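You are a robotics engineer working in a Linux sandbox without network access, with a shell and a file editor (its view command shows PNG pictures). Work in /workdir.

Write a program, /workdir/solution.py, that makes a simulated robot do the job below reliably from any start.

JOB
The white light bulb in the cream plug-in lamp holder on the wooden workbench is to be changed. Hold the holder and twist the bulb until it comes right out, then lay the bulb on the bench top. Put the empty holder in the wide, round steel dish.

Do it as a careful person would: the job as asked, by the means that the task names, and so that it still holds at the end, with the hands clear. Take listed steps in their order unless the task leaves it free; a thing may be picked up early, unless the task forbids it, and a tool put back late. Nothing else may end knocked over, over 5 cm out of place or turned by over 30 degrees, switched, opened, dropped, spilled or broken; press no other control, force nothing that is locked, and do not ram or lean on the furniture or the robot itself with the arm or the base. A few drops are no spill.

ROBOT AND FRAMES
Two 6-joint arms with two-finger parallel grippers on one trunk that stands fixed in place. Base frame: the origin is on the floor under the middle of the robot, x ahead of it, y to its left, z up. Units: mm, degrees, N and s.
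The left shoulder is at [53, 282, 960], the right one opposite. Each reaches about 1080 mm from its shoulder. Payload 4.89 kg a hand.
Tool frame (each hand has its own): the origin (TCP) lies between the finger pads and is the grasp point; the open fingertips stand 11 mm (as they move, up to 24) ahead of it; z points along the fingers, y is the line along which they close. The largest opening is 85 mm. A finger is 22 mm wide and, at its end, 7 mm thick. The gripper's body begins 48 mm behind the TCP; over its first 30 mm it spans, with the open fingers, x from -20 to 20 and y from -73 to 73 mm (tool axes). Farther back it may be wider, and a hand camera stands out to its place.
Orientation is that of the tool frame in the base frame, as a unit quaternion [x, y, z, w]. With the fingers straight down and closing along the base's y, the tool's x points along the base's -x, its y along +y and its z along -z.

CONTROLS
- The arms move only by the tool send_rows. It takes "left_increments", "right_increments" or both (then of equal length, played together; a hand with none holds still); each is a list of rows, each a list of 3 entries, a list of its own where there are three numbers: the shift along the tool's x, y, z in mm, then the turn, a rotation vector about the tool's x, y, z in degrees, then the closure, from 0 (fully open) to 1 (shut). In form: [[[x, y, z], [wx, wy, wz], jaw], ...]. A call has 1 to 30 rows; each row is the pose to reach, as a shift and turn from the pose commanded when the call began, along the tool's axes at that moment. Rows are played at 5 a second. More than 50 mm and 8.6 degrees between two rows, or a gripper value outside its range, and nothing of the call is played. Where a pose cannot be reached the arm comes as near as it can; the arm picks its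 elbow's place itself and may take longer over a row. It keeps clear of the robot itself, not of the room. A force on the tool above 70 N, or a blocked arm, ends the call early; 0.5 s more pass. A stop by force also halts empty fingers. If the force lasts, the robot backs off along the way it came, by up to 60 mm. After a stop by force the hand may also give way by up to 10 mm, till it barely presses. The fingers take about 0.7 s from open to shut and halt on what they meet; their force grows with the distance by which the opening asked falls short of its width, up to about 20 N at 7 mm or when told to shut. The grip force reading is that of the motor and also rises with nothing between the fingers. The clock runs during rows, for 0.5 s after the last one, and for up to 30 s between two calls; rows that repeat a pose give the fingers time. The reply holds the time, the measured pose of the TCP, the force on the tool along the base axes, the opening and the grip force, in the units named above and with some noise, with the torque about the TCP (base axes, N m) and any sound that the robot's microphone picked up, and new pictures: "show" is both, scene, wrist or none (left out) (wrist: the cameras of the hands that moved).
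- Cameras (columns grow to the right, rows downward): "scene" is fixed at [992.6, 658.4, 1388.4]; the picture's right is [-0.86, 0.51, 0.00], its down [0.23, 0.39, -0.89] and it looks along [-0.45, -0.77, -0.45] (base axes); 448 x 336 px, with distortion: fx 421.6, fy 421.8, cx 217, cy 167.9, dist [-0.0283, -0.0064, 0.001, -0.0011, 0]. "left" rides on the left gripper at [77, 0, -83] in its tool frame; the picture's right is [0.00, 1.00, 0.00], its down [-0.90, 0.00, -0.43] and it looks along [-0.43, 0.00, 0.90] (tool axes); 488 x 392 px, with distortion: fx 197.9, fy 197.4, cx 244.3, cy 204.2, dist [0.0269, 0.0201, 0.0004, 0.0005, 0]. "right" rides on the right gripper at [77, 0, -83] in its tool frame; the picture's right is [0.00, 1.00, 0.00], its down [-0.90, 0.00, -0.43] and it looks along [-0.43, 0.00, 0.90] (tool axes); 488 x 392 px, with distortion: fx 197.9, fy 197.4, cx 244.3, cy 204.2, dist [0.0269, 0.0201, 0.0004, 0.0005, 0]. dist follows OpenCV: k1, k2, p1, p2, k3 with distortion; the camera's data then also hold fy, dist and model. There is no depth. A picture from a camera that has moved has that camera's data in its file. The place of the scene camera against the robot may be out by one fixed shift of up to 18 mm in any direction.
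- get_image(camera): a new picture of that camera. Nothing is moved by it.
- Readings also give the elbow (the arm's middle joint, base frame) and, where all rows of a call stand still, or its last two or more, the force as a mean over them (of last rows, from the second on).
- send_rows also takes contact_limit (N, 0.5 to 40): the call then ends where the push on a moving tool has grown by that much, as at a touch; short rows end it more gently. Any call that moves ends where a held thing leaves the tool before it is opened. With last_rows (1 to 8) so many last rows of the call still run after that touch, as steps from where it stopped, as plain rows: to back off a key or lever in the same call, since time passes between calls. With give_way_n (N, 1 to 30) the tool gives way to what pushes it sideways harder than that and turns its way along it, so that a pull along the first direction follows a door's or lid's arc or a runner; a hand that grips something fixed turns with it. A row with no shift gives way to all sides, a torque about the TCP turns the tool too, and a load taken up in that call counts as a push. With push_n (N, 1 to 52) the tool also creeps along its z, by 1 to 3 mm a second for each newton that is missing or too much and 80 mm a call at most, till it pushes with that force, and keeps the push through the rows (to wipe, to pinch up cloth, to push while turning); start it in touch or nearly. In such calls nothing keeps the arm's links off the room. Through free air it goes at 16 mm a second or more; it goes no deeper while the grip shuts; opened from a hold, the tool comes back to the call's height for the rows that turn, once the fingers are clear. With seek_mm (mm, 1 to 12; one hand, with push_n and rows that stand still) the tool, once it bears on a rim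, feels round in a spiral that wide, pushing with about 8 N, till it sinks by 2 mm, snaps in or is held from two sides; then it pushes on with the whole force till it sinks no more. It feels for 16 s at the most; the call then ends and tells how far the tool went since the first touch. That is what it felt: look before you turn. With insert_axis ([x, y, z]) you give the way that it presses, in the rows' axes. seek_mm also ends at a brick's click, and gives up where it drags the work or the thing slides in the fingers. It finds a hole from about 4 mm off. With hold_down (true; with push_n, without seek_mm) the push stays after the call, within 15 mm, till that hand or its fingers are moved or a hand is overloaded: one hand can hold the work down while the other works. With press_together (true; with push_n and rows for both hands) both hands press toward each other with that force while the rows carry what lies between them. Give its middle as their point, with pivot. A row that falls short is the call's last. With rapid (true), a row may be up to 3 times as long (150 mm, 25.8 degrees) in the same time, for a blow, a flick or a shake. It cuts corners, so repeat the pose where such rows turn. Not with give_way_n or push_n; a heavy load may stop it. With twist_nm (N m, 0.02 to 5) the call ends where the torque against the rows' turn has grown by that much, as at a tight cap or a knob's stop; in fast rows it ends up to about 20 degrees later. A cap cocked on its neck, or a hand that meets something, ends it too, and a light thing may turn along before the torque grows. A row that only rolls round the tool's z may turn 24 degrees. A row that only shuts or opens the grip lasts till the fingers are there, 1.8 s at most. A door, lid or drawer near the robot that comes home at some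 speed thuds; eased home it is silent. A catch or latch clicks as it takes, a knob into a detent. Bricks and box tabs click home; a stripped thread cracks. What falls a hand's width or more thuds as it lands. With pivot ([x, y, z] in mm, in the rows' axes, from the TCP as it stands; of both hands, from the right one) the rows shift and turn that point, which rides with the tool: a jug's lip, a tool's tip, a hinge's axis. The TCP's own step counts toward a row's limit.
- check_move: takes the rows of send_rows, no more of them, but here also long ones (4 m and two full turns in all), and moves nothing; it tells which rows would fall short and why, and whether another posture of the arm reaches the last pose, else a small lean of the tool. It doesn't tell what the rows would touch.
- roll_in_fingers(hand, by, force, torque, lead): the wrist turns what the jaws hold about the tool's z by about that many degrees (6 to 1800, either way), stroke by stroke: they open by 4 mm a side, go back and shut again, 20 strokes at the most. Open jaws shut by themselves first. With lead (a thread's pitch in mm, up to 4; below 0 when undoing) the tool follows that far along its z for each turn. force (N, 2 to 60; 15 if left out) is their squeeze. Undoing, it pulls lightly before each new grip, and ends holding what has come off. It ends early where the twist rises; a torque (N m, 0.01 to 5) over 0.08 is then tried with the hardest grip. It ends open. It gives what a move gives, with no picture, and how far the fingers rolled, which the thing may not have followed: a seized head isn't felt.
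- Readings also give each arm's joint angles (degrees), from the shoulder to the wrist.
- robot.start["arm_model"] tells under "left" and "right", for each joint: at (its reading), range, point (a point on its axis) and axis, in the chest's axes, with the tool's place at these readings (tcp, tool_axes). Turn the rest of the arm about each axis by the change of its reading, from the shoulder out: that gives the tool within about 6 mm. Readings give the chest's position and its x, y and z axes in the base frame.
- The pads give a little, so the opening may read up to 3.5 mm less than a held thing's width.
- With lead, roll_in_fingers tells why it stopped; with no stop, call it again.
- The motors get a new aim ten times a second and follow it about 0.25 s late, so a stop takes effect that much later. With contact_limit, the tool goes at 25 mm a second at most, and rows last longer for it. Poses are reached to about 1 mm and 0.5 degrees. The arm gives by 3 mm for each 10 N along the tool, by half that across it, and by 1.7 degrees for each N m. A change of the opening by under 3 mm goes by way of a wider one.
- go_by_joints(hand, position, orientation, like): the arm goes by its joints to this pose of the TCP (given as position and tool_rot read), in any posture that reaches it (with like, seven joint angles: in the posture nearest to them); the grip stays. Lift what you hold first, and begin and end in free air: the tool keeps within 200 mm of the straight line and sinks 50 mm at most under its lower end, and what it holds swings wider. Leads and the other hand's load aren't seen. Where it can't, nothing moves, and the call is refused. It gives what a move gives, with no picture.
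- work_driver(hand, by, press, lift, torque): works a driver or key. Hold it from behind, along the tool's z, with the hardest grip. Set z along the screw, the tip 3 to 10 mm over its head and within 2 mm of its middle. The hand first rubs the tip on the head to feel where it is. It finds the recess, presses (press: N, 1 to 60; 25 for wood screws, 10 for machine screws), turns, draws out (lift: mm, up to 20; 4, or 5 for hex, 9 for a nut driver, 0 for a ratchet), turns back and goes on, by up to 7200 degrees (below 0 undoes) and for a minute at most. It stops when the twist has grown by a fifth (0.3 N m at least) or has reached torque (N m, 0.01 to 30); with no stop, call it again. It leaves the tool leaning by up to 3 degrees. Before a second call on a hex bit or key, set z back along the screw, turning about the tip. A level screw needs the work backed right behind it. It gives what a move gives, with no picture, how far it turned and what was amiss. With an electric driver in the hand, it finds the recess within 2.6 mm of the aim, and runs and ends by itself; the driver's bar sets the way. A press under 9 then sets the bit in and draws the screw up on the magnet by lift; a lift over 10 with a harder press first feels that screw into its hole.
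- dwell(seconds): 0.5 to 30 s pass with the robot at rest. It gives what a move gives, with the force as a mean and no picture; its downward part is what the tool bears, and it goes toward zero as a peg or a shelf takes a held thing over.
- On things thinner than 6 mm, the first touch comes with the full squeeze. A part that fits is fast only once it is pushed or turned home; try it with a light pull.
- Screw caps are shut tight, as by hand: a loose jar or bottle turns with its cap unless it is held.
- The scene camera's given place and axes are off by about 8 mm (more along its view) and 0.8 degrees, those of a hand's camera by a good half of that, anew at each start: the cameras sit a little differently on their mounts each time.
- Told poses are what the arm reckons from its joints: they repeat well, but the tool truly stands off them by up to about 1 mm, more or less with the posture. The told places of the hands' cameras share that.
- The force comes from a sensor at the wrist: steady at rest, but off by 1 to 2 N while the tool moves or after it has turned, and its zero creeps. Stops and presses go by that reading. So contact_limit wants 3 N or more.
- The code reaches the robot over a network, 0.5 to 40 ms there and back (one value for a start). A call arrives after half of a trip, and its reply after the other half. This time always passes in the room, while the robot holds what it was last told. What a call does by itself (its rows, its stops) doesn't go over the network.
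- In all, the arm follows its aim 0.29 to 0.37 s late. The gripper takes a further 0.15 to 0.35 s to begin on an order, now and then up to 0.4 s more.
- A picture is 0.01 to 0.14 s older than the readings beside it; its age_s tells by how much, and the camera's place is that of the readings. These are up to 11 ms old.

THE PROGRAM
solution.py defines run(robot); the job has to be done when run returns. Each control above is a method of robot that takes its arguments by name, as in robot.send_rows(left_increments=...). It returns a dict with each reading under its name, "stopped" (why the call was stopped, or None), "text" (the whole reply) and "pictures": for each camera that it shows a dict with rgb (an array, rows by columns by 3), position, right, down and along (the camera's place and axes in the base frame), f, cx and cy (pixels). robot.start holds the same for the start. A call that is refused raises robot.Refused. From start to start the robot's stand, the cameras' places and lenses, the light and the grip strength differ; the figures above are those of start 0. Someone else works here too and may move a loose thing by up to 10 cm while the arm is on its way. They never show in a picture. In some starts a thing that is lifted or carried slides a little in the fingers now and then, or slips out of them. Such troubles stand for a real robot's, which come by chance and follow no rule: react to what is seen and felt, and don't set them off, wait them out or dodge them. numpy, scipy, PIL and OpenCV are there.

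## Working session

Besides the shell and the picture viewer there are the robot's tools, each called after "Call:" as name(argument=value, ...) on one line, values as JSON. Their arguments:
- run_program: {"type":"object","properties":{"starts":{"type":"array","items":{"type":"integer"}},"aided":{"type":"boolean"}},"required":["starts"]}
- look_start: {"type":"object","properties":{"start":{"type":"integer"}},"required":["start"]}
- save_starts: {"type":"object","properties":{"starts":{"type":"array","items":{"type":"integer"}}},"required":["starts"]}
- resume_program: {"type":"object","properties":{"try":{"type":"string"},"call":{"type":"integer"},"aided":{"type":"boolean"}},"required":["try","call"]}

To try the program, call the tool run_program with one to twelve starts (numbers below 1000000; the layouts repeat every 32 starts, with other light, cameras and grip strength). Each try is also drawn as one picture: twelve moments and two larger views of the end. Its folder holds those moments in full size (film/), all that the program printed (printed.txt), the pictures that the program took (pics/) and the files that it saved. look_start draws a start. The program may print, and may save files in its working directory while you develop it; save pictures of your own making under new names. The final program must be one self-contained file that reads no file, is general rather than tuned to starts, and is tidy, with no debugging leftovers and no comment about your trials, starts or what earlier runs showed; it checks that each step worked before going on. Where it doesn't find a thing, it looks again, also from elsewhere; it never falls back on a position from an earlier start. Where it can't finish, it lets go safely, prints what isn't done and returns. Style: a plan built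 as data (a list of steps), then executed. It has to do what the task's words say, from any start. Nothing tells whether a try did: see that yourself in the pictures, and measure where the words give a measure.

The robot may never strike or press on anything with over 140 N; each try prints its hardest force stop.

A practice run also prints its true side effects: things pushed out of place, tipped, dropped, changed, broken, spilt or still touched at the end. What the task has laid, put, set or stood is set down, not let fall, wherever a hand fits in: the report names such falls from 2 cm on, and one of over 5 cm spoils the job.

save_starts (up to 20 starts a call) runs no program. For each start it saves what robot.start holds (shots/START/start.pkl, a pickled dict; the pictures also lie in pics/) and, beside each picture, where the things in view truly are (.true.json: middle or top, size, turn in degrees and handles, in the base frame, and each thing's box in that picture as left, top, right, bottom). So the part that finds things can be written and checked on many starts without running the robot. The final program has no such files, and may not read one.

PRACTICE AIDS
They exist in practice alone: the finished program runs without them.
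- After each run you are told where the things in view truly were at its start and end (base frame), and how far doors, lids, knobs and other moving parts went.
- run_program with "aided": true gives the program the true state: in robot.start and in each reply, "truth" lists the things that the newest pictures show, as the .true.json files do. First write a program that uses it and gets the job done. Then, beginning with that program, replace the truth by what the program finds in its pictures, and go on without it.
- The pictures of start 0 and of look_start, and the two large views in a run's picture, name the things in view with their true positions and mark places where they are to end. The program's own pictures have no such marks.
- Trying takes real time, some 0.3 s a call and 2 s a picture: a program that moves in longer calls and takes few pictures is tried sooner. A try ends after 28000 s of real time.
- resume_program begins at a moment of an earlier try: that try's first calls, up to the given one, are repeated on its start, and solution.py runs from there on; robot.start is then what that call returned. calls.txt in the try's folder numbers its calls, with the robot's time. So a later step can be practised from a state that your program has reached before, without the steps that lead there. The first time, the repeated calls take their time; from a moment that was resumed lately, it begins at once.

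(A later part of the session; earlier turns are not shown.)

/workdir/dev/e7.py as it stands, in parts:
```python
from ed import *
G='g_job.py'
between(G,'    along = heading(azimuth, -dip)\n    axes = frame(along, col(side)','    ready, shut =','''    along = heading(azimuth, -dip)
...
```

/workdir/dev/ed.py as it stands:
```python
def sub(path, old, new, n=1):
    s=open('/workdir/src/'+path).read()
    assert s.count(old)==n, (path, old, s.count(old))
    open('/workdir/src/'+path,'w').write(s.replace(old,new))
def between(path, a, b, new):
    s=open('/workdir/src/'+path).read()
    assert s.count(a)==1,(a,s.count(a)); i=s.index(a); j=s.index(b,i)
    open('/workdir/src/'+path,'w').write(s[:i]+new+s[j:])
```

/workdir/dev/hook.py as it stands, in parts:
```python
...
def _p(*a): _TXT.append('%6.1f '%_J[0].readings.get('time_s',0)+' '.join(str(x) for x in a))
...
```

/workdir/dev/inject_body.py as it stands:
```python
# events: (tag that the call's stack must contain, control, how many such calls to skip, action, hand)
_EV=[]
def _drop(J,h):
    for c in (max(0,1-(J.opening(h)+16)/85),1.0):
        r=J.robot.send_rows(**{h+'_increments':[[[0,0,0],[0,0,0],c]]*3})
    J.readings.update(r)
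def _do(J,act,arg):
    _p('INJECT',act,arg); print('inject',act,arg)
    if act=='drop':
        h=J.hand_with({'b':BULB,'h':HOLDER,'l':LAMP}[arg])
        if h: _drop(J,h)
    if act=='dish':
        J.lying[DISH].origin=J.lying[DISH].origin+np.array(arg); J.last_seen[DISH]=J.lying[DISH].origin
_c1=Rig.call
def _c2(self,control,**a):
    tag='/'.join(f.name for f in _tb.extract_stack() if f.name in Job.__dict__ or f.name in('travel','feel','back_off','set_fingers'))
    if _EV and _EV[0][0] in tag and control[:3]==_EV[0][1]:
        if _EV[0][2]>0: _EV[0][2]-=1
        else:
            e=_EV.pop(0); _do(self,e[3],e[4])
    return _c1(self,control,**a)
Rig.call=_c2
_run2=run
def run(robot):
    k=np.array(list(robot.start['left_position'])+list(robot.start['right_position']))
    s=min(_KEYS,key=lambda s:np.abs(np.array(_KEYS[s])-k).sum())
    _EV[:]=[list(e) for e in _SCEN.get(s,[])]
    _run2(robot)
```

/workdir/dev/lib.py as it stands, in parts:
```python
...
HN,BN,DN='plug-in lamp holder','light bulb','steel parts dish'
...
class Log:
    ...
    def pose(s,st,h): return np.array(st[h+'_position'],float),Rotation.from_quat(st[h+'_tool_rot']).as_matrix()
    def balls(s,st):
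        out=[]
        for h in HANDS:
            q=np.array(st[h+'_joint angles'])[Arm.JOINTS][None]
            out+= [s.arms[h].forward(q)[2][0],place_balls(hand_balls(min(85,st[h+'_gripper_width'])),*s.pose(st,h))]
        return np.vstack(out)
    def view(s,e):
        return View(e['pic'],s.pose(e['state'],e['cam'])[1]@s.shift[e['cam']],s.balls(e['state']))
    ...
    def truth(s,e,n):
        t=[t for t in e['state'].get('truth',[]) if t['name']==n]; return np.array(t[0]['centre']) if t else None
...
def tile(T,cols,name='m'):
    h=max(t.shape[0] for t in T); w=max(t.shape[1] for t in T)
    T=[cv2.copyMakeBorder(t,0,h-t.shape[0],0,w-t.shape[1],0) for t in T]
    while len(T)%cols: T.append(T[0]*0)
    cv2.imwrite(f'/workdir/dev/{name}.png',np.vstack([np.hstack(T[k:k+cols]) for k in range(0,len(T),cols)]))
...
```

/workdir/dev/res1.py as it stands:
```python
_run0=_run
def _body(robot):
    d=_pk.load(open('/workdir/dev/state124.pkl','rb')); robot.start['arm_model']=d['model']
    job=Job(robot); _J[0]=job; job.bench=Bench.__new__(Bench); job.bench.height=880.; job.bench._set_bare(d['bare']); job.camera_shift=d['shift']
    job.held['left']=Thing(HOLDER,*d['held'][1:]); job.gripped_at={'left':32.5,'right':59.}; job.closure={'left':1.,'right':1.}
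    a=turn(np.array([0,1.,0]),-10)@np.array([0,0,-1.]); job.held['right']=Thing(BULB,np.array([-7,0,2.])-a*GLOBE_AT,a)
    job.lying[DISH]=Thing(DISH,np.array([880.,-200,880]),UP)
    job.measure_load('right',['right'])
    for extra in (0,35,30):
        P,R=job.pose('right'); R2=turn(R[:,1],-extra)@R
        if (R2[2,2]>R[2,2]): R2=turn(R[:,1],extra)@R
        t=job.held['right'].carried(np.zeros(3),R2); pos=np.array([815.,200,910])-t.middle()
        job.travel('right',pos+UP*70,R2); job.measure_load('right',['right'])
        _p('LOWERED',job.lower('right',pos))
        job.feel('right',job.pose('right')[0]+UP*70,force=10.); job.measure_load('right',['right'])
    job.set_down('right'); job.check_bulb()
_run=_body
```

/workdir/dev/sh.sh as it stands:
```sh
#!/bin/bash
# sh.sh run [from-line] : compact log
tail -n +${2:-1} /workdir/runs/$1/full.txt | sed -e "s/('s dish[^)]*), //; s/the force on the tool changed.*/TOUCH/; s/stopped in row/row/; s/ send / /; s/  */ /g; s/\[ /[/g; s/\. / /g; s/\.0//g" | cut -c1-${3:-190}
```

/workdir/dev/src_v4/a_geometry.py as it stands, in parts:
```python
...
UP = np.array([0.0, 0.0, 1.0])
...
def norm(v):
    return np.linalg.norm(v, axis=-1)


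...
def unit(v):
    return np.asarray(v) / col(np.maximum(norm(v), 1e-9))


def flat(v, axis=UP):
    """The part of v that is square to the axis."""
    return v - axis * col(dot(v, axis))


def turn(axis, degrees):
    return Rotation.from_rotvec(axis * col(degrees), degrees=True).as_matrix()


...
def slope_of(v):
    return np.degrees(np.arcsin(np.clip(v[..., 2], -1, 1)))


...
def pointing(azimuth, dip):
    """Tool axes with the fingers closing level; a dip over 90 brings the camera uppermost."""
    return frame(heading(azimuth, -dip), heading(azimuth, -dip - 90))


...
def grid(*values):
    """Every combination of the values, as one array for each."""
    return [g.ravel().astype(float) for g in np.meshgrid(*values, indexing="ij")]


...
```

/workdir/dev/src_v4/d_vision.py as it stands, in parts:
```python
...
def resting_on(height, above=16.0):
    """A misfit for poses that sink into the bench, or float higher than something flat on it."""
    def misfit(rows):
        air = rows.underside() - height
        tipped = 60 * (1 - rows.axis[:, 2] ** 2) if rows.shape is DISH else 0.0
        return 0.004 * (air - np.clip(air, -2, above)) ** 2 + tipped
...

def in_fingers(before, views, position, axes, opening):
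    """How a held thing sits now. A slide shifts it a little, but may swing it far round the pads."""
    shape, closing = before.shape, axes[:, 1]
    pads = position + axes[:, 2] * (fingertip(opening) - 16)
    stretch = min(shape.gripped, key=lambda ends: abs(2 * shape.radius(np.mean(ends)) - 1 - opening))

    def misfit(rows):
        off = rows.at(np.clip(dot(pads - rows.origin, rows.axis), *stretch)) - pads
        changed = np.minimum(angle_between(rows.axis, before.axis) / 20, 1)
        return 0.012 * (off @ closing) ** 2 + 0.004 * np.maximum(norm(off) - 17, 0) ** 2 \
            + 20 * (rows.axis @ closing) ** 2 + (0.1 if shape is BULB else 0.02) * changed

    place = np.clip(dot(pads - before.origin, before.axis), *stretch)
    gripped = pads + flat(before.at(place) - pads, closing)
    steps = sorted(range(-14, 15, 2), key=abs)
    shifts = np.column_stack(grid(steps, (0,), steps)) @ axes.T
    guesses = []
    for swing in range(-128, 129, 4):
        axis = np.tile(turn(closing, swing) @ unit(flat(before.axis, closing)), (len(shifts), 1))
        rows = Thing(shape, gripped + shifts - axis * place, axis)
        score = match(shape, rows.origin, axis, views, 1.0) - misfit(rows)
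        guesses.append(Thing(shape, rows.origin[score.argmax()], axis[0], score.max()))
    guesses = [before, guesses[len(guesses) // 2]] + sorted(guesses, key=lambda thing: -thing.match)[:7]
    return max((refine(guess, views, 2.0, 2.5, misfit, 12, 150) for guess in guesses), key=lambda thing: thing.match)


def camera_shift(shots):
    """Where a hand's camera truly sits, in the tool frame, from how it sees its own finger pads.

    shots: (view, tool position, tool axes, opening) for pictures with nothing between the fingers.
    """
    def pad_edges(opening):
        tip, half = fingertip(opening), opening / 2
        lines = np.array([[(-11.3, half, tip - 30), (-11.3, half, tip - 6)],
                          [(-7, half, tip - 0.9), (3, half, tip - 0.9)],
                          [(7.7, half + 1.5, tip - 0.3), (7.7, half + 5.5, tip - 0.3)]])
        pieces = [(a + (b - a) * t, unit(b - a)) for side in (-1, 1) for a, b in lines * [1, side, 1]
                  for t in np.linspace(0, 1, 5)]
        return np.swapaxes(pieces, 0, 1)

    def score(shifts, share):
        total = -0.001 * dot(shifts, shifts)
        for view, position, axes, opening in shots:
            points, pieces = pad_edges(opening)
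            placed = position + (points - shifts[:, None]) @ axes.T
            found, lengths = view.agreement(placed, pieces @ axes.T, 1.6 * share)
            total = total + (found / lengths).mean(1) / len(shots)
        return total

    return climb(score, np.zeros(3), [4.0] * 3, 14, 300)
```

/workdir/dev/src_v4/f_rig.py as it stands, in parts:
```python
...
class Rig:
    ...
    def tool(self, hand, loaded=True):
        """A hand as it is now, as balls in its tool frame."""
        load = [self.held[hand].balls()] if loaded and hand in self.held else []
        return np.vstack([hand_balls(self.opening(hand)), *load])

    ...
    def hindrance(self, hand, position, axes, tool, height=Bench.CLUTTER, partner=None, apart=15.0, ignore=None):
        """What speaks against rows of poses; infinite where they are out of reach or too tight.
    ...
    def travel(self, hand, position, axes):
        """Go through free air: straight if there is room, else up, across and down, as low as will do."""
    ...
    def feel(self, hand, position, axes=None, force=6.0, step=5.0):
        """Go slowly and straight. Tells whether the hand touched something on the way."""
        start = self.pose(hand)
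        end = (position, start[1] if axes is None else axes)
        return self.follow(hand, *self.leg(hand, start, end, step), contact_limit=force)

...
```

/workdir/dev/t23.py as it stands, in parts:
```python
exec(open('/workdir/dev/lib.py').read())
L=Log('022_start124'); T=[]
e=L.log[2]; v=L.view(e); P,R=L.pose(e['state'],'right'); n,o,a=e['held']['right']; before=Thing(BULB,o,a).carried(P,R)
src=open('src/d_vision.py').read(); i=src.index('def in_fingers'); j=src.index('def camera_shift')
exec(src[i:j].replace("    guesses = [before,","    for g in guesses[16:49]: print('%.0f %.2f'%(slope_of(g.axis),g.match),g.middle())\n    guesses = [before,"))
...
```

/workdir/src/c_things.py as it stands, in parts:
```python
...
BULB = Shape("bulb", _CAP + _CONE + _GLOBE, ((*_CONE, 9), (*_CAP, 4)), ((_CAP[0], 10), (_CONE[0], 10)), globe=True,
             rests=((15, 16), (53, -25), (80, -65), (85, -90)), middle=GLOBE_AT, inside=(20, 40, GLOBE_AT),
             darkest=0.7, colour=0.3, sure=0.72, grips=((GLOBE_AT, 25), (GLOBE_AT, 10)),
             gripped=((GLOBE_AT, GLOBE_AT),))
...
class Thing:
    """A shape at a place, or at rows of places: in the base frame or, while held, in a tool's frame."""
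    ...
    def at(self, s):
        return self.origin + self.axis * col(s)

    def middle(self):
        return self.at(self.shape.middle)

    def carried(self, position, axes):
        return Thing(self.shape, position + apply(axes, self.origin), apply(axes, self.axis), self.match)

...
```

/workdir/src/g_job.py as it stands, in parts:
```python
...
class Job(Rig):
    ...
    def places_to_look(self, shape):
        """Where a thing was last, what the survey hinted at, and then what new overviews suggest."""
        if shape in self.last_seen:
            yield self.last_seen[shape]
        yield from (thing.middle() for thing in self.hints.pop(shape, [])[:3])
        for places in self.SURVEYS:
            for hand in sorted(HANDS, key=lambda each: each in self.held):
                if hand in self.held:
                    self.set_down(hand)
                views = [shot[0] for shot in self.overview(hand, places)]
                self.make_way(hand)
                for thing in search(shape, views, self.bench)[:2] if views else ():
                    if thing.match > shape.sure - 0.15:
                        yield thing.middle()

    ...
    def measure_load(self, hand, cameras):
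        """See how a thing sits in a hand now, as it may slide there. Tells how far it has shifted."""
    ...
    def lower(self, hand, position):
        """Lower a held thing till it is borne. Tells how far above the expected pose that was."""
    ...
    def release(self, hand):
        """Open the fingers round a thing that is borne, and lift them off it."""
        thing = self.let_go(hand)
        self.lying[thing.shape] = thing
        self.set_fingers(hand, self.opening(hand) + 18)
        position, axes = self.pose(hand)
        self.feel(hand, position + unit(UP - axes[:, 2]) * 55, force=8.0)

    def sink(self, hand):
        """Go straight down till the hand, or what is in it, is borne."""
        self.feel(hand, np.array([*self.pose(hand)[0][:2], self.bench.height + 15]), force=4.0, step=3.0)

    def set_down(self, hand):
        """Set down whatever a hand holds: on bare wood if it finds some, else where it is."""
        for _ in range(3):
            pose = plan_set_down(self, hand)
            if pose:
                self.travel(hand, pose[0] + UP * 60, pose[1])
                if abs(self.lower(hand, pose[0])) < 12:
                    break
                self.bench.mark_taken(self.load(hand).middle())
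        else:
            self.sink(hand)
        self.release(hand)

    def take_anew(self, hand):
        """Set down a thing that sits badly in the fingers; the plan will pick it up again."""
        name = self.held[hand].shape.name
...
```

```bash
cd /workdir; cat > dev/t24.py <<'E'
exec(open('/workdir/dev/lib.py').read())
import os
src=open('src/d_vision.py').read(); i=src.index('def in_fingers'); j=src.index('def camera_shift')
old=in_fingers
s=src[i:j].replace("20 * (rows.axis @ closing) ** 2","(3 if shape is BULB else 20) * (rows.axis @ closing) ** 2")
exec(s); soft=in_fingers
s2=s.replace("sorted(guesses, key=lambda thing: -thing.match)[:7]","sorted((max(guesses[k:k+4], key=lambda thing: thing.match) for k in range(0,len(guesses),4)), key=lambda thing: -thing.match)[:9]")
exec(s2); div=in_fingers
runs=[os.path.basename(os.path.dirname(f)) for f in sorted(glob.glob('runs/0[12]*/log.pkl')) if f[5:8]>='013']
for run in runs:
    try: L=Log(run)
    except Exception as ex: continue
    for e in L.log:
        h=e['cam']
        if 'measure_load' in e['tag'] and h in e['held'] and e['held'][h][0]=='bulb' and L.truth(e,BN) is not None:
            v=L.view(e); P,R=L.pose(e['state'],h); n,o,a=e['held'][h]; before=Thing(BULB,o,a).carried(P,R); w=e['state'][h+'_gripper_width']
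            t=[t for t in e['state']['truth'] if t['name']==BN][0]
            out=''
            for f in (old,soft,div):
                r=f(before,[v],P,R,w); out+=' | m %.2f err %4.1f dsl %4.0f'%(r.match,norm(r.at(35.)-np.array(t['centre'])),slope_of(r.axis)-(90-t['tilt']))
            print(run,out,flush=True)
E
timeout 570 python3 dev/t24.py
```

```text
013_start20  | m 0.60 err  2.6 dsl   -0 | m 0.61 err  2.7 dsl   -0 | m 0.61 err  2.7 dsl   -0
013_start20  | m 0.59 err  2.1 dsl   -1 | m 0.61 err  2.1 dsl   -1 | m 0.61 err  2.1 dsl   -1
013_start20  | m 0.58 err  1.3 dsl   -0 | m 0.60 err  1.3 dsl   -0 | m 0.60 err  1.3 dsl   -0
013_start21  | m 0.55 err  2.2 dsl   -1 | m 0.58 err  3.8 dsl    3 | m 0.58 err  3.8 dsl    3
013_start21  | m 0.62 err  1.4 dsl    0 | m 0.64 err  1.4 dsl    0 | m 0.64 err  1.4 dsl    0
013_start22  | m 0.64 err  3.7 dsl   -1 | m 0.64 err  3.6 dsl   -1 | m 0.64 err  3.6 dsl   -1
013_start22  | m 0.63 err  1.0 dsl    0 | m 0.65 err  1.0 dsl    0 | m 0.65 err  1.0 dsl    0
013_start22  | m 0.63 err  1.9 dsl   -0 | m 0.64 err  1.9 dsl   -0 | m 0.64 err  1.9 dsl   -0
013_start32  | m 0.54 err  2.0 dsl   -1 | m 0.55 err  2.0 dsl   -1 | m 0.55 err  2.0 dsl   -1
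013_start32  | m 0.63 err  2.2 dsl   -0 | m 0.63 err  2.2 dsl   -0 | m 0.63 err  2.2 dsl   -0
013_start35  | m 0.54 err  1.7 dsl   -0 | m 0.54 err  1.7 dsl   -0 | m 0.54 err  1.7 dsl   -0
013_start35  | m 0.61 err  1.6 dsl    0 | m 0.61 err  1.6 dsl    0 | m 0.61 err  1.6 dsl    0
013_start36  | m 0.61 err  3.1 dsl   -0 | m 0.61 err  3.1 dsl   -0 | m 0.61 err  3.1 dsl   -0
013_start36  | m 0.67 err  1.9 dsl   -0 | m 0.68 err  1.9 dsl    0 | m 0.68 err  1.9 dsl   -0
013_start38  | m 0.49 err 23.7 dsl    3 | m 0.50 err  4.1 dsl   -3 | m 0.51 err  5.1 dsl    3
013_start38  | m 0.54 err  1.5 dsl   -1 | m 0.54 err  1.5 dsl   -1 | m 0.54 err  1.5 dsl   -1
013_start38  | m 0.56 err  2.1 dsl    4 | m 0.55 err  1.7 dsl   -0 | m 0.55 err  1.7 dsl   -0
013_start38  | m 0.57 err  2.0 dsl   -1 | m 0.58 err  2.1 dsl   -0 | m 0.58 err  2.1 dsl   -0
013_start42  | m 0.66 err  2.2 dsl    0 | m 0.66 err  2.2 dsl    0 | m 0.66 err  2.2 dsl    0
013_start42  | m 0.66 err  1.1 dsl   -0 | m 0.67 err  1.1 dsl   -0 | m 0.67 err  1.1 dsl   -0
014_start21  | m 0.57 err  1.9 dsl   -0 | m 0.56 err  2.0 dsl   -0 | m 0.56 err  2.0 dsl   -0
014_start21  | m 0.58 err  1.8 dsl   -0 | m 0.62 err  1.7 dsl   -0 | m 0.62 err  1.7 dsl   -0
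014_start21  | m 0.59 err  2.0 dsl    0 | m 0.63 err  2.0 dsl    0 | m 0.63 err  2.0 dsl    0
014_start22  | m 0.65 err  3.2 dsl   -0 | m 0.66 err  3.2 dsl   -0 | m 0.65 err  3.2 dsl   -0
014_start22  | m 0.64 err  1.7 dsl   -0 | m 0.65 err  1.7 dsl   -0 | m 0.65 err  1.7 dsl   -0
014_start23  | m 0.60 err  3.6 dsl   -1 | m 0.60 err  3.6 dsl   -1 | m 0.60 err  3.6 dsl   -1
014_start23  | m 0.63 err  1.7 dsl   -0 | m 0.64 err  1.8 dsl   -0 | m 0.64 err  1.8 dsl   -0
014_start36  | m 0.63 err  3.8 dsl    0 | m 0.64 err  3.7 dsl   -0 | m 0.64 err  3.7 dsl   -0
014_start36  | m 0.70 err  1.9 dsl   -1 | m 0.70 err  1.9 dsl   -1 | m 0.70 err  1.9 dsl   -1
014_start38  | m 0.47 err  6.2 dsl    1 | m 0.48 err  5.1 dsl    2 | m 0.46 err  5.2 dsl    0
014_start38  | m 0.60 err  1.3 dsl   -0 | m 0.61 err  1.3 dsl   -0 | m 0.61 err  1.3 dsl   -0
014_start42  | m 0.65 err  1.9 dsl    0 | m 0.65 err  1.9 dsl    0 | m 0.65 err  1.9 dsl    0
014_start42  | m 0.69 err  1.4 dsl    0 | m 0.69 err  1.4 dsl    0 | m 0.69 err  1.4 dsl    0
015_start0  | m 0.59 err  2.2 dsl    0 | m 0.59 err  2.2 dsl    0 | m 0.59 err  2.2 dsl    0
015_start1  | m 0.58 err  2.9 dsl   -1 | m 0.58 err  2.9 dsl   -1 | m 0.58 err  2.9 dsl   -1
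015_start2  | m 0.54 err  2.9 dsl    0 | m 0.57 err  3.0 dsl    0 | m 0.57 err  3.0 dsl    0
015_start2  | m 0.65 err  2.0 dsl    0 | m 0.68 err  2.0 dsl    0 | m 0.68 err  2.0 dsl    0
015_start2  | m 0.60 err  1.3 dsl    0 | m 0.62 err  1.3 dsl    0 | m 0.62 err  1.3 dsl    0
015_start4  | m 0.64 err  2.9 dsl   -0 | m 0.64 err  2.9 dsl   -0 | m 0.64 err  3.0 dsl   -0
015_start4  | m 0.68 err  1.7 dsl    0 | m 0.68 err  1.7 dsl    0 | m 0.68 err  1.7 dsl    0
015_start6  | m 0.57 err  1.0 dsl   -0 | m 0.57 err  1.0 dsl   -0 | m 0.57 err  1.0 dsl   -0
015_start6  | m 0.39 err 11.2 dsl   12 | m 0.39 err 10.7 dsl    2 | m 0.39 err 10.7 dsl    2
015_start6  | m 0.59 err 11.6 dsl   10 | m 0.60 err 12.0 dsl   10 | m 0.60 err 11.9 dsl   10
016_start0  | m 0.57 err  4.3 dsl   -0 | m 0.57 err  4.4 dsl   -0 | m 0.57 err  4.4 dsl   -0
016_start0  | m 0.21 err 12.0 dsl   -7 | m 0.22 err 12.9 dsl  -13 | m 0.22 err 12.9 dsl  -13
016_start0  | m 0.41 err 11.5 dsl    1 | m 0.41 err 11.1 dsl    5 | m 0.40 err 12.5 dsl   22
016_start0  | m 0.50 err 11.0 dsl    1 | m 0.50 err 11.1 dsl    1 | m 0.49 err 12.1 dsl    1
016_start2  | m 0.59 err  3.1 dsl   -1 | m 0.58 err  3.2 dsl   -1 | m 0.58 err  3.2 dsl   -1
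016_start2  | m 0.64 err  1.6 dsl    0 | m 0.70 err  1.7 dsl    0 | m 0.70 err  1.7 dsl    0
016_start2  | m 0.67 err  1.8 dsl   -1 | m 0.71 err  1.9 dsl   -1 | m 0.71 err  1.9 dsl   -1
016_start2  | m 0.64 err  1.6 dsl   -0 | m 0.67 err  1.6 dsl   -0 | m 0.67 err  1.6 dsl   -0
016_start3  | m 0.57 err  2.4 dsl   -0 | m 0.58 err  2.4 dsl   -0 | m 0.58 err  2.4 dsl   -0
016_start3  | m 0.65 err  1.7 dsl    0 | m 0.65 err  1.6 dsl   -0 | m 0.64 err  1.6 dsl   -0
016_start3  | m 0.18 err 40.0 dsl   53 | m 0.22 err 19.7 dsl   62 | m 0.22 err 19.7 dsl   62
016_start3  | m 0.41 err 14.1 dsl   43 | m 0.41 err 14.7 dsl   46 | m 0.40 err 13.4 dsl  -13
016_start3  | m 0.47 err 14.4 dsl   38 | m 0.48 err 14.5 dsl   38 | m 0.48 err 14.4 dsl   37
016_start4  | m 0.66 err  4.1 dsl   -0 | m 0.66 err  4.0 dsl   -0 | m 0.66 err  4.0 dsl   -0
016_start4  | m 0.67 err  1.5 dsl    0 | m 0.67 err  1.5 dsl    0 | m 0.67 err  1.5 dsl    0
016_start7  | m 0.68 err  3.1 dsl   -0 | m 0.69 err  3.1 dsl   -0 | m 0.69 err  3.1 dsl   -0
016_start7  | m 0.67 err  1.6 dsl   -0 | m 0.67 err  1.6 dsl   -0 | m 0.67 err  1.6 dsl   -0
017_start1  | m 0.62 err  1.5 dsl   -1 | m 0.62 err  1.5 dsl   -1 | m 0.62 err  1.5 dsl   -1
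017_start1  | m 0.59 err  1.7 dsl   -0 | m 0.60 err  1.7 dsl   -0 | m 0.60 err  1.7 dsl   -0
017_start10  | m 0.60 err  1.9 dsl    0 | m 0.61 err  1.9 dsl   -0 | m 0.61 err  1.9 dsl   -0
017_start10  | m 0.70 err  0.6 dsl   -0 | m 0.70 err  0.6 dsl   -0 | m 0.70 err  0.6 dsl   -0
017_start13  | m 0.62 err  2.4 dsl   -0 | m 0.62 err  2.4 dsl   -0 | m 0.62 err  2.4 dsl   -0
017_start13  | m 0.37 err  3.2 dsl   -3 | m 0.44 err  2.2 dsl    2 | m 0.44 err  3.0 dsl   -1
017_start13  | m 0.42 err  1.8 dsl    2 | m 0.53 err  2.1 dsl    1 | m 0.53 err  2.1 dsl    1
017_start3  | m 0.54 err  3.5 dsl   -0 | m 0.55 err  3.6 dsl    0 | m 0.55 err  3.6 dsl    0
017_start3  | m 0.60 err  1.4 dsl   -0 | m 0.61 err  1.3 dsl   -0 | m 0.61 err  1.3 dsl   -0
017_start3  | m 0.34 err  7.0 dsl  -19 | m 0.37 err  7.6 dsl  -19 | m 0.29 err 29.5 dsl  -99
017_start3  | m 0.35 err  7.2 dsl   20 | m 0.35 err  7.3 dsl   20 | m 0.35 err  7.3 dsl   20
017_start3  | m 0.35 err 16.4 dsl   -3 | m 0.37 err 27.5 dsl    3 | m 0.35 err 15.9 dsl   -3
017_start3  | m 0.36 err 24.1 dsl    2 | m 0.36 err 24.1 dsl    2 | m 0.36 err 24.1 dsl    2
017_start3  | m 0.40 err 24.1 dsl    2 | m 0.40 err 24.1 dsl    2 | m 0.40 err 24.1 dsl    2
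017_start3  | m 0.35 err 25.1 dsl    7 | m 0.36 err 25.0 dsl    7 | m 0.36 err 25.0 dsl    7
017_start3  | m 0.54 err  3.1 dsl   -3 | m 0.54 err  3.0 dsl   -2 | m 0.54 err  3.0 dsl   -2
017_start3  | m 0.63 err  3.7 dsl    1 | m 0.63 err  3.7 dsl    1 | m 0.63 err  3.7 dsl    1
017_start5  | m 0.54 err  9.2 dsl   13 | m 0.54 err  9.2 dsl   13 | m 0.48 err  5.5 dsl   10
017_start5  | m 0.48 err  4.8 dsl   10 | m 0.49 err  8.6 dsl   12 | m 0.49 err  8.6 dsl   12
017_start5  | m 0.48 err  4.4 dsl   10 | m 0.48 err  4.4 dsl   10 | m 0.48 err  4.4 dsl   10
017_start7  | m 0.59 err  4.1 dsl   -0 | m 0.59 err  3.9 dsl   -0 | m 0.59 err  3.9 dsl   -0
017_start7  | m 0.66 err  1.7 dsl    0 | m 0.66 err  1.7 dsl    0 | m 0.66 err  1.7 dsl    0
019_start124  | m 0.64 err  3.2 dsl   -0 | m 0.64 err  3.2 dsl   -1 | m 0.64 err  3.2 dsl   -1
019_start124  | m 0.66 err  1.9 dsl   -1 | m 0.66 err  1.9 dsl   -1 | m 0.66 err  1.9 dsl   -1
022_start124  | m 0.48 err  2.4 dsl   -2 | m 0.51 err  2.2 dsl   -2 | m 0.51 err  2.2 dsl   -2
022_start124  | m 0.50 err  1.5 dsl   -2 | m 0.53 err  1.4 dsl   -2 | m 0.53 err  1.4 dsl   -2
022_start124  | m 0.39 err 14.1 dsl   31 | m 0.34 err 14.1 dsl   31 | m 0.34 err 14.7 dsl   33
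```

```bash
cd /workdir; cat > /tmp/e2.py <<'E'
exec(open('/workdir/dev/ed.py').read())
sub('d_vision.py','''    def misfit(rows):
        off = rows.at(np.clip''','''    squared, steady = (3, 0.1) if shape is BULB else (20, 0.02)     # a globe need not sit square to the pads

    def misfit(rows):
        off = rows.at(np.clip''')
sub('d_vision.py','''opening))

    squared''','''opening))
    squared''')
sub('d_vision.py','+ 20 * (rows.axis @ closing) ** 2 + (0.1 if shape is BULB else 0.02) * changed','+ squared * (rows.axis @ closing) ** 2 + steady * changed')
E
python3 /tmp/e2.py; python3 - <<'E'
s=open('/workdir/dev/res1.py').read()
i=s.index("    for extra in"); j=s.index("    job.set_down")
s=s[:i]+'''    for dip in (120,72):
        az,x=grid(range(-170,-60,10),(790,775,760)); A=pointing(az,dip)
        t=job.held['right'].carried(np.zeros(3),A); pos=np.column_stack([x,x*0+205,x*0+910])-t.middle()
        c=job.hindrance('right',pos+UP*75,A,job.tool('right'),height=5.)+job.hindrance('right',pos,A,job.tool('right',False),height=1.)+abs(az+90)*.1; i=c.argmin(); _p('cost',c[i],az[i])
        job.travel('right',pos[i]+UP*75,A[i]); job.measure_load('right',['right'])
        _p('LOWERED',job.lower('right',pos[i]))
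        job.feel('right',job.pose('right')[0]+UP*70,force=10.); job.measure_load('right',['right'])
'''+s[j:]
open('/workdir/dev/res1.py','w').write(s)
E
dev/build.sh dev dev/res1.py
```

```text
1613 solution.py
```

Call:
resume_program(try="018_start124", call=41, aided=true)

```text
start 124: the program crashed; ended at 161 s after 13 calls; force stops 0; side effects: lamp holder is still touched; picture: runs/023_start124/film.png
truly, at the start (base frame, mm): plug-in lamp holder middle [923.0, 133.0, 901.0], turned 56.0 degrees; steel parts dish middle [880.0, -200.0, 901.0], turned 0.0 degrees
truly, at the end (base frame, mm): plug-in lamp holder middle [879.0, 407.0, 946.0], turned 78.0 degrees; light bulb middle [820.0, 247.0, 905.0], turned 118.0 degrees; sanding block middle [848.0, 510.0, 895.0], turned -20.0 degrees; bare pine moulding middle [963.0, 350.0, 888.0], turned 90.0 degrees; foam wax pad middle [1068.0, 520.0, 889.0]; small glazed picture middle [958.0, -10.0, 887.0], turned -86.0 degrees; open wax tin middle [1188.0, 520.0, 895.0], turned 0.0 degrees; vice jaw middle [733.0, 770.0, 950.0], slid to -0.0 (shut 0.0, open 80.0); glue bottle middle [1268.0, 350.0, 967.0], turned -75.0 degrees; vice screw bar middle [658.0, 770.0, 926.0], turned to -0.0 degrees (shut 0.0, open 200.0)
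truly, parts that move: vice jaw slides from 0 (shut) to 80 (open) mm: -0 at the start, -0 to -0 on the way, -0 at the end; vice screw bar turns from 0 (shut) to 200 (open) degrees: -0 at the start, -0 to -0 on the way, -0 at the end
Traceback (most recent call last):
  File "solution.py", line 1593, in run
    try: _run(robot)
         ~~~~^^^^^^^
  File "solution.py", line 1611, in _body
    job.feel('right',job.pose('right')[0]+UP*70,force=10.); job.measure_load('right',['right'])
                                                            ~~~~~~~~~~~~~~~~^^^^^^^^^^^^^^^^^^^
  File "solution.py", line 1201, in measure_load
    self.take_anew(hand)
    ~~~~~~~~~~~~~~^^^^^^
  File "solution.py", line 1341, in take_anew
    raise Trouble(f"the {name} sat badly in the {hand} hand and has been set down")
<run_path>.Trouble: the bulb sat badly in the right hand and has been set down
```

```bash
cd /workdir; dev/sh.sh 023_start124 1 220
```

```text
 131.2 #1 PIC 0 measure_load right [('holder', [879, 407, 946], 60), ('t bulb', [819, 209, 959], 44)]
 131.2 FIT bulb m=0.51 at [817.3 209.1 957.6] az -93 sl 44 err [-1.7 0.1 -1.4] shift 3
 131.2 cost 2 -110
 133.9 #2 travel right 7 [791.8 209.7 989.8] z [2 5 -9.] w 58.9 q [28 60 32 115 70 142.] F [2.6, -3.8, 0.9] 
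 133.9 #3 PIC 1 measure_load right [('holder', [879, 407, 946], 60), ('t bulb', [794, 211, 968], 20)]
 133.9 FIT bulb m=0.58 at [793.2 210 964.7] az -118 sl 70 err [-0.8 -1 -3.3] shift 2
 137.1 #4 lower/feel right 10 [793.1 215 950.7] z [2 5 -9.] w 58.9 q [28 62 35 120 70 142.] F [-0.4, 0.1, 1.1] row 10 (right hand): TOUCH
 139.4 #5 lower/tip_down right 15 [781.1 193.4 944 ] z [2 5 -9.] w 58.9 q [27 57 45 125 70 141.] F [0, -0.6, 0.3] row 7 (right hand): TOUCH
 143 #6 lower/tip_down right 15 [766.2 163.4 914.4] z [2 5 -9.] w 58.9 q [26 53 57 133 69 140.] F [0, 0.8, 5.5] 
 143 LOWERED -0.6206470942219084
 146.7 #7 feel right 15 [766 163.5 981.7] z [2 5 -9.] w 58.9 q [26 50 52 124 70 140.] F [-0.6, -0.2, -1.1] 
 146.7 #8 PIC 2 measure_load right [('holder', [879, 407, 946], 60), ('t bulb', [773, 174, 972], 74)]
 146.7 FIT bulb m=0.30 at [767.8 169.4 972.3] az -105 sl 70 err [-5.2 -4.6 0.3] shift 17
 146.7 PLAN plan_set_down 0.3s [815.8 214.5 918.7]
 150 #9 measure_load/take_anew/set_down/travel right 9 [815.5 214.6 978.5] z [0 8 -6.] w 58.9 q [21 65 34 127 40 124.] F [-0.8, -0.7, -0.6] 
 152.2 #10 measure_load/take_anew/set_down/lower/feel right 8 [816.3 223.3 948.7] z [0 8 -6.] w 58.9 q [22 68 33 130 40 125.] F [0.2, -0.2, -0.6] 
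 156 #11 measure_load/take_anew/set_down/lower/feel right 24 [816.1 213 916.2] z [0 8 -6.] w 58.9 q [21 68 37 133 40 124.] F [-0.2, 0.8, 1.1] row 16 (right hand): TOUCH
 157.6 #12 measure_load/take_anew/set_down/release/set_fingers right 3 [816 214 915.9] z [0 8 -6.] w 77.2 q [21 69 37 133 40 124.] F [-0.1, 0.7, -0.1] 
 160.7 #13 measure_load/take_anew/set_down/release/feel right 12 [816 188.3 964.6] z [0 8 -6.] w 77.2 q [20 63 41 130 40 122.] F [0.4, -0.3, -0.3] 
```

```bash
cd /workdir; cat > /tmp/e3.py <<'E'
exec(open('/workdir/dev/ed.py').read())
sub('g_job.py','''        else:
            self.sink(hand)
        self.release(hand)
''','''        else:
            self.sink(hand)
        self.bulb_laid |= self.held[hand].shape is BULB
        self.release(hand)
''')
sub('g_job.py','''        self.set_down(hand)
        self.bulb_laid = True
''','''        self.set_down(hand)
''')
E
python3 /tmp/e3.py
cat > dev/t25.py <<'E'
exec(open('/workdir/dev/lib.py').read())
import os
src=open('src/d_vision.py').read(); i=src.index('def in_fingers'); j=src.index('def camera_shift')
old=in_fingers
s=src[i:j].replace("for swing in range(-128, 129, 4):","for swing, skew in product(range(-128, 129, 4), (-0.12, 0, 0.12) if shape is BULB else (0,)):").replace("np.tile(turn(closing, swing) @ unit(flat(before.axis, closing)),","np.tile(unit(turn(closing, swing) @ unit(flat(before.axis, closing)) + skew * closing),")
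exec(s); new=in_fingers
for run in ('022_start124','023_start124','015_start6','016_start0','016_start3','017_start3','017_start5','013_start38'):
    L=Log(run)
    for e in L.log:
        h=e['cam']
        if 'measure_load' in e['tag'] and h in e['held'] and e['held'][h][0]=='bulb' and L.truth(e,BN) is not None:
            v=L.view(e); P,R=L.pose(e['state'],h); n,o,a=e['held'][h]; before=Thing(BULB,o,a).carried(P,R); w=e['state'][h+'_gripper_width']
            t=[t for t in e['state']['truth'] if t['name']==BN][0]
            out=''
            for f in (old,new):
                t0=time.time(); r=f(before,[v],P,R,w); out+=' | m %.2f err %4.1f dsl %4.0f %.1fs'%(r.match,norm(r.at(35.)-np.array(t['centre'])),slope_of(r.axis)-(90-t['tilt']),time.time()-t0)
            print(run,out,flush=True)
E
timeout 570 python3 dev/t25.py
```

```text
022_start124  | m 0.51 err  2.2 dsl   -2 0.4s | m 0.51 err  2.2 dsl   -2 0.8s
022_start124  | m 0.53 err  1.4 dsl   -2 0.4s | m 0.53 err  1.4 dsl   -2 0.7s
022_start124  | m 0.34 err 14.1 dsl   31 0.4s | m 0.47 err  1.9 dsl    1 0.7s
023_start124  | m 0.51 err  2.2 dsl   -2 0.4s | m 0.51 err  2.2 dsl   -2 0.6s
023_start124  | m 0.58 err  3.5 dsl   -0 0.4s | m 0.58 err  3.5 dsl   -0 0.7s
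023_start124  | m 0.30 err  6.9 dsl   54 0.4s | m 0.46 err  1.1 dsl    3 0.7s
015_start6  | m 0.57 err  1.0 dsl   -0 0.4s | m 0.57 err  1.0 dsl   -0 0.7s
015_start6  | m 0.39 err 10.7 dsl    2 0.4s | m 0.39 err 10.7 dsl    2 0.7s
015_start6  | m 0.60 err 12.0 dsl   10 0.4s | m 0.60 err 12.0 dsl   10 0.7s
016_start0  | m 0.57 err  4.4 dsl   -0 0.4s | m 0.57 err  4.4 dsl   -0 0.7s
016_start0  | m 0.22 err 12.9 dsl  -13 0.4s | m 0.22 err 12.9 dsl  -13 0.7s
016_start0  | m 0.41 err 11.1 dsl    5 0.4s | m 0.41 err 11.1 dsl    5 0.7s
016_start0  | m 0.50 err 11.1 dsl    1 0.4s | m 0.50 err 11.1 dsl    1 0.7s
016_start3  | m 0.58 err  2.4 dsl   -0 0.5s | m 0.58 err  2.4 dsl   -0 1.0s
016_start3  | m 0.65 err  1.6 dsl   -0 0.5s | m 0.65 err  1.6 dsl   -0 0.9s
016_start3  | m 0.22 err 19.7 dsl   62 0.6s | m 0.22 err 19.7 dsl   62 1.0s
016_start3  | m 0.41 err 14.7 dsl   46 0.5s | m 0.41 err 14.7 dsl   46 1.0s
016_start3  | m 0.48 err 14.5 dsl   38 0.5s | m 0.48 err 14.5 dsl   38 1.0s
017_start3  | m 0.55 err  3.6 dsl    0 0.4s | m 0.55 err  3.6 dsl    0 0.7s
017_start3  | m 0.61 err  1.3 dsl   -0 0.4s | m 0.61 err  1.3 dsl   -0 0.7s
017_start3  | m 0.37 err  7.6 dsl  -19 0.4s | m 0.37 err  7.6 dsl  -19 0.7s
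017_start3  | m 0.35 err  7.3 dsl   20 0.4s | m 0.35 err  7.3 dsl   20 0.7s
017_start3  | m 0.37 err 27.5 dsl    3 0.4s | m 0.35 err 15.9 dsl   -3 0.6s
017_start3  | m 0.36 err 24.1 dsl    2 0.4s | m 0.36 err 24.1 dsl    2 0.7s
017_start3  | m 0.40 err 24.1 dsl    2 0.5s | m 0.40 err 24.1 dsl    2 1.0s
017_start3  | m 0.36 err 25.0 dsl    7 0.6s | m 0.36 err 25.0 dsl    7 0.8s
017_start3  | m 0.54 err  3.0 dsl   -2 0.4s | m 0.54 err  3.0 dsl   -2 0.7s
017_start3  | m 0.63 err  3.7 dsl    1 0.4s | m 0.63 err  3.7 dsl    1 0.8s
017_start5  | m 0.54 err  9.2 dsl   13 0.5s | m 0.54 err  9.2 dsl   13 0.7s
017_start5  | m 0.49 err  8.6 dsl   12 0.4s | m 0.49 err  8.6 dsl   12 0.7s
017_start5  | m 0.48 err  4.4 dsl   10 0.4s | m 0.48 err  4.4 dsl   10 0.7s
013_start38  | m 0.50 err  4.1 dsl   -3 0.4s | m 0.50 err  4.1 dsl   -3 0.7s
013_start38  | m 0.54 err  1.5 dsl   -1 0.5s | m 0.54 err  1.5 dsl   -1 1.0s
013_start38  | m 0.55 err  1.7 dsl   -0 0.5s | m 0.57 err  2.1 dsl    4 0.9s
013_start38  | m 0.58 err  2.1 dsl   -0 0.4s | m 0.58 err  2.1 dsl   -0 0.7s
```

```bash
cd /workdir; cat > /tmp/e4.py <<'E'
exec(open('/workdir/dev/ed.py').read())
sub('d_vision.py','''    squared, steady = (3, 0.1) if shape is BULB else (20, 0.02)     # a globe need not sit square to the pads
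''','''    # A globe need not sit square to the pads, and may hide the rest of the bulb.
    skews, squared, steady = ((-0.12, 0, 0.12), 3, 0.1) if shape is BULB else ((0,), 20, 0.02)
''')
sub('d_vision.py','for swing in range(-128, 129, 4):','for swing, skew in product(range(-128, 129, 4), skews):')
sub('d_vision.py','np.tile(turn(closing, swing) @ unit(flat(before.axis, closing)), (len(shifts), 1))','np.tile(unit(turn(closing, swing) @ unit(flat(before.axis, closing)) + skew * closing), (len(shifts), 1))')
E
python3 /tmp/e4.py; awk 'length>120' src/*.py
cat > dev/scen.py <<'E'
_SCEN={
 24:[('lay_bulb/set_down/lower','sen',1,'drop','b')],
 25:[('lay_bulb/bring/measure_load','get',0,'drop','b')],
 26:[('hand_over/make_way','sen',0,'dish',(70,-60,0))],
 27:[('lay_bulb/bring/travel','sen',0,'drop','h')],
 28:[('put_holder_in_dish/bring/travel','sen',0,'drop','h')],
 29:[('twist_bulb_out/bring/measure_load','get',0,'drop','l')],
}
E
cat dev/keys.py dev/scen.py dev/inject_body.py > dev/inject.py; dev/build.sh dev dev/inject.py
```

```text
1634 solution.py
```

Call:
run_program(starts=[24,25,26,27,28,29], aided=true)

```text
start 24: the program ran to its end; ended at 271 s after 98 calls; force stops 0; side effects: none; picture: runs/024_start24/film.png
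truly, at the start (base frame, mm): plug-in lamp holder middle [923.0, 133.0, 901.0], turned 56.0 degrees; steel parts dish middle [880.0, -200.0, 901.0], turned 0.0 degrees
truly, at the end (base frame, mm): plug-in lamp holder middle [883.0, -193.0, 912.0], turned 82.0 degrees; steel parts dish middle [880.0, -200.0, 901.0], turned 0.0 degrees; order card middle [793.0, -350.0, 880.0], turned -96.0 degrees; order card middle [818.0, -510.0, 880.0], turned -86.0 degrees; light bulb middle [896.0, 268.0, 905.0], turned -78.0 degrees; ink pad middle [948.0, -380.0, 888.0], turned 0.0 degrees; rubber stamp middle [948.0, -510.0, 919.0], turned -85.0 degrees; bare pine moulding middle [963.0, 350.0, 888.0], turned 90.0 degrees
truly, parts that move: parcel scale tare button slides from 0 (shut) to 2 (open) mm: -0 at the start, -0 to -0 on the way, -0 at the end; glass cleaner trigger turns from 0 (shut) to 20 (open) degrees: -0 at the start, -0 to -0 on the way, -0 at the end; vice jaw slides from 0 (shut) to 80 (open) mm: -0 at the start, -0 to -0 on the way, -0 at the end; vice screw bar turns from 0 (shut) to 200 (open) degrees: -0 at the start, -0 to -0 on the way, -0 at the end
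take the lamp by its holder: the lamp is gone from the left hand
inject drop b
Done: the bulb lies on the bench top and the empty holder is in the dish.

start 25: the program ran to its end; ended at 303 s after 107 calls; force stops 0; side effects: pencil was pushed out of place; picture: runs/024_start25/film.png
truly, at the start (base frame, mm): plug-in lamp holder middle [923.0, 133.0, 901.0], turned 56.0 degrees; steel parts dish middle [880.0, -200.0, 901.0], turned 0.0 degrees; pencil middle [773.0, 30.0, 884.0], turned -82.0 degrees; order card middle [793.0, -350.0, 880.0], turned -96.0 degrees
truly, at the end (base frame, mm): plug-in lamp holder middle [879.0, -203.0, 912.0], turned 77.0 degrees; steel parts dish middle [880.0, -200.0, 901.0], turned 0.0 degrees; order card middle [793.0, -350.0, 880.0], turned -96.0 degrees; order card middle [818.0, -510.0, 880.0], turned -86.0 degrees; light bulb middle [806.0, 196.0, 905.0], turned 120.0 degrees; ink pad middle [948.0, -380.0, 888.0], turned 0.0 degrees; rubber stamp middle [948.0, -510.0, 919.0], turned -85.0 degrees; bare pine moulding middle [963.0, 350.0, 888.0], turned 90.0 degrees
truly, parts that move: glass cleaner trigger turns from 0 (shut) to 20 (open) degrees: -0 at the start, -0 to -0 on the way, -0 at the end; parcel scale tare button slides from 0 (shut) to 2 (open) mm: -0 at the start, -0 to -0 on the way, -0 at the end; vice jaw slides from 0 (shut) to 80 (open) mm: -0 at the start, -0 to -0 on the way, -0 at the end; vice screw bar turns from 0 (shut) to 200 (open) degrees: -0 at the start, -0 to -0 on the way, -0 at the end
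inject drop b
lay the bulb on the bench top: the bulb is gone from the right hand
lay the bulb on the bench top: the bulb has shifted
lay the bulb on the bench top: the bulb has shifted
Done: the bulb lies on the bench top and the empty holder is in the dish.

start 26: the program ran to its end; ended at 236 s after 84 calls; force stops 0; side effects: none; picture: runs/024_start26/film.png
truly, at the start (base frame, mm): plug-in lamp holder middle [923.0, 133.0, 901.0], turned 56.0 degrees; steel parts dish middle [880.0, -200.0, 901.0], turned 0.0 degrees; pencil middle [773.0, 30.0, 884.0], turned -82.0 degrees
truly, at the end (base frame, mm): plug-in lamp holder middle [884.0, -200.0, 912.0], turned 87.0 degrees; steel parts dish middle [880.0, -200.0, 901.0], turned 0.0 degrees; order card middle [793.0, -350.0, 880.0], turned -96.0 degrees; order card middle [818.0, -510.0, 880.0], turned -86.0 degrees; sanding block middle [848.0, 510.0, 895.0], turned -20.0 degrees; light bulb middle [817.0, 231.0, 905.0], turned 111.0 degrees; rubber stamp middle [948.0, -510.0, 919.0], turned -85.0 degrees; ink pad middle [948.0, -380.0, 888.0], turned 0.0 degrees; bare pine moulding middle [963.0, 350.0, 888.0], turned 90.0 degrees
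truly, parts that move: glass cleaner trigger turns from 0 (shut) to 20 (open) degrees: -0 at the start, -0 to -0 on the way, -0 at the end; parcel scale tare button slides from 0 (shut) to 2 (open) mm: -0 at the start, -0 to -0 on the way, -0 at the end; vice jaw slides from 0 (shut) to 80 (open) mm: -0 at the start, -0 to -0 on the way, -0 at the end; vice screw bar turns from 0 (shut) to 200 (open) degrees: -0 at the start, -0 to -0 on the way, -0 at the end
inject dish (70, -60, 0)
put the holder in the dish: the dish is not where it was seen
Done: the bulb lies on the bench top and the empty holder is in the dish.

start 27: the program ran to its end; ended at 515 s after 204 calls; force stops 0; side effects: none; picture: runs/024_start27/film.png
truly, at the start (base frame, mm): plug-in lamp holder middle [923.0, 133.0, 901.0], turned 56.0 degrees; steel parts dish middle [880.0, -200.0, 901.0], turned 0.0 degrees; pencil middle [773.0, 30.0, 884.0], turned -82.0 degrees
truly, at the end (base frame, mm): plug-in lamp holder middle [870.0, -189.0, 912.0], turned -137.0 degrees; steel parts dish middle [880.0, -200.0, 901.0], turned 0.0 degrees; order card middle [793.0, -350.0, 880.0], turned -96.0 degrees; order card middle [818.0, -510.0, 880.0], turned -86.0 degrees; light bulb middle [816.0, 198.0, 905.0], turned -68.0 degrees; ink pad middle [948.0, -380.0, 888.0], turned 0.0 degrees; rubber stamp middle [948.0, -510.0, 919.0], turned -85.0 degrees; bare pine moulding middle [963.0, 350.0, 888.0], turned 90.0 degrees
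truly, parts that move: glass cleaner trigger turns from 0 (shut) to 20 (open) degrees: -0 at the start, -0 to -0 on the way, -0 at the end; parcel scale tare button slides from 0 (shut) to 2 (open) mm: -0 at the start, -0 to -0 on the way, -0 at the end; vice jaw slides from 0 (shut) to 80 (open) mm: -0 at the start, -0 to -0 on the way, -0 at the end; vice screw bar turns from 0 (shut) to 200 (open) degrees: -0 at the start, -0 to -0 on the way, -0 at the end
inject drop h
lay the bulb on the bench top: the holder is gone from the left hand
put the holder in the dish: the holder is not where it was seen
Done: the bulb lies on the bench top and the empty holder is in the dish.

start 28: the program ran to its end; ended at 312 s after 114 calls; force stops 0; side effects: none; picture: runs/024_start28/film.png
truly, at the start (base frame, mm): plug-in lamp holder middle [923.0, 133.0, 901.0], turned 56.0 degrees; steel parts dish middle [880.0, -200.0, 901.0], turned 0.0 degrees
truly, at the end (base frame, mm): plug-in lamp holder middle [881.0, -199.0, 912.0], turned 69.0 degrees; steel parts dish middle [880.0, -200.0, 901.0], turned 0.0 degrees; light bulb middle [753.0, 295.0, 905.0], turned -93.0 degrees; order card middle [793.0, -350.0, 880.0], turned -96.0 degrees; sanding block middle [848.0, 510.0, 895.0], turned -20.0 degrees; order card middle [818.0, -510.0, 880.0], turned -86.0 degrees; ink pad middle [948.0, -380.0, 888.0], turned 0.0 degrees; rubber stamp middle [948.0, -510.0, 919.0], turned -85.0 degrees; bare pine moulding middle [963.0, 350.0, 888.0], turned 90.0 degrees; vice jaw middle [733.0, 770.0, 950.0], slid to -0.0 (shut 0.0, open 80.0); vice screw bar middle [658.0, 770.0, 926.0], turned to -0.0 degrees (shut 0.0, open 200.0)
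truly, parts that move: glass cleaner trigger turns from 0 (shut) to 20 (open) degrees: -0 at the start, -0 to -0 on the way, -0 at the end; parcel scale tare button slides from 0 (shut) to 2 (open) mm: -0 at the start, -0 to -0 on the way, -0 at the end; vice jaw slides from 0 (shut) to 80 (open) mm: -0 at the start, -0 to -0 on the way, -0 at the end; vice screw bar turns from 0 (shut) to 200 (open) degrees: -0 at the start, -0 to -0 on the way, -0 at the end
inject drop h
put the holder in the dish: the holder is gone from the right hand
Done: the bulb lies on the bench top and the empty holder is in the dish.

start 29: the program ran to its end; ended at 306 s after 115 calls; force stops 0; side effects: none; picture: runs/024_start29/film.png
truly, at the start (base frame, mm): plug-in lamp holder middle [923.0, 133.0, 901.0], turned 56.0 degrees; steel parts dish middle [880.0, -200.0, 901.0], turned 0.0 degrees; order card middle [793.0, -350.0, 880.0], turned -96.0 degrees; pencil middle [773.0, 30.0, 884.0], turned -82.0 degrees
truly, at the end (base frame, mm): plug-in lamp holder middle [877.0, -207.0, 912.0], turned 79.0 degrees; steel parts dish middle [880.0, -200.0, 901.0], turned 0.0 degrees; order card middle [793.0, -350.0, 880.0], turned -96.0 degrees; order card middle [818.0, -510.0, 880.0], turned -86.0 degrees; sanding block middle [848.0, 510.0, 895.0], turned -20.0 degrees; light bulb middle [824.0, 214.0, 905.0], turned 113.0 degrees; rubber stamp middle [948.0, -510.0, 919.0], turned -85.0 degrees; ink pad middle [948.0, -380.0, 888.0], turned 0.0 degrees; bare pine moulding middle [963.0, 350.0, 888.0], turned 90.0 degrees; vice jaw middle [733.0, 770.0, 950.0], slid to -0.0 (shut 0.0, open 80.0)
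truly, parts that move: glass cleaner trigger turns from 0 (shut) to 20 (open) degrees: -0 at the start, -0 to -0 on the way, -0 at the end; parcel scale tare button slides from 0 (shut) to 2 (open) mm: -0 at the start, -0 to -0 on the way, -0 at the end; vice jaw slides from 0 (shut) to 80 (open) mm: -0 at the start, -0 to -0 on the way, -0 at the end; vice screw bar turns from 0 (shut) to 200 (open) degrees: -0 at the start, -0 to -0 on the way, -0 at the end
inject drop l
twist the bulb right out: the lamp is gone from the left hand
take the lamp by its holder: the left hand met something on its way to the lamp
take the lamp by its holder: the left hand met something on its way to the lamp
Done: the bulb lies on the bench top and the empty holder is in the dish.
```

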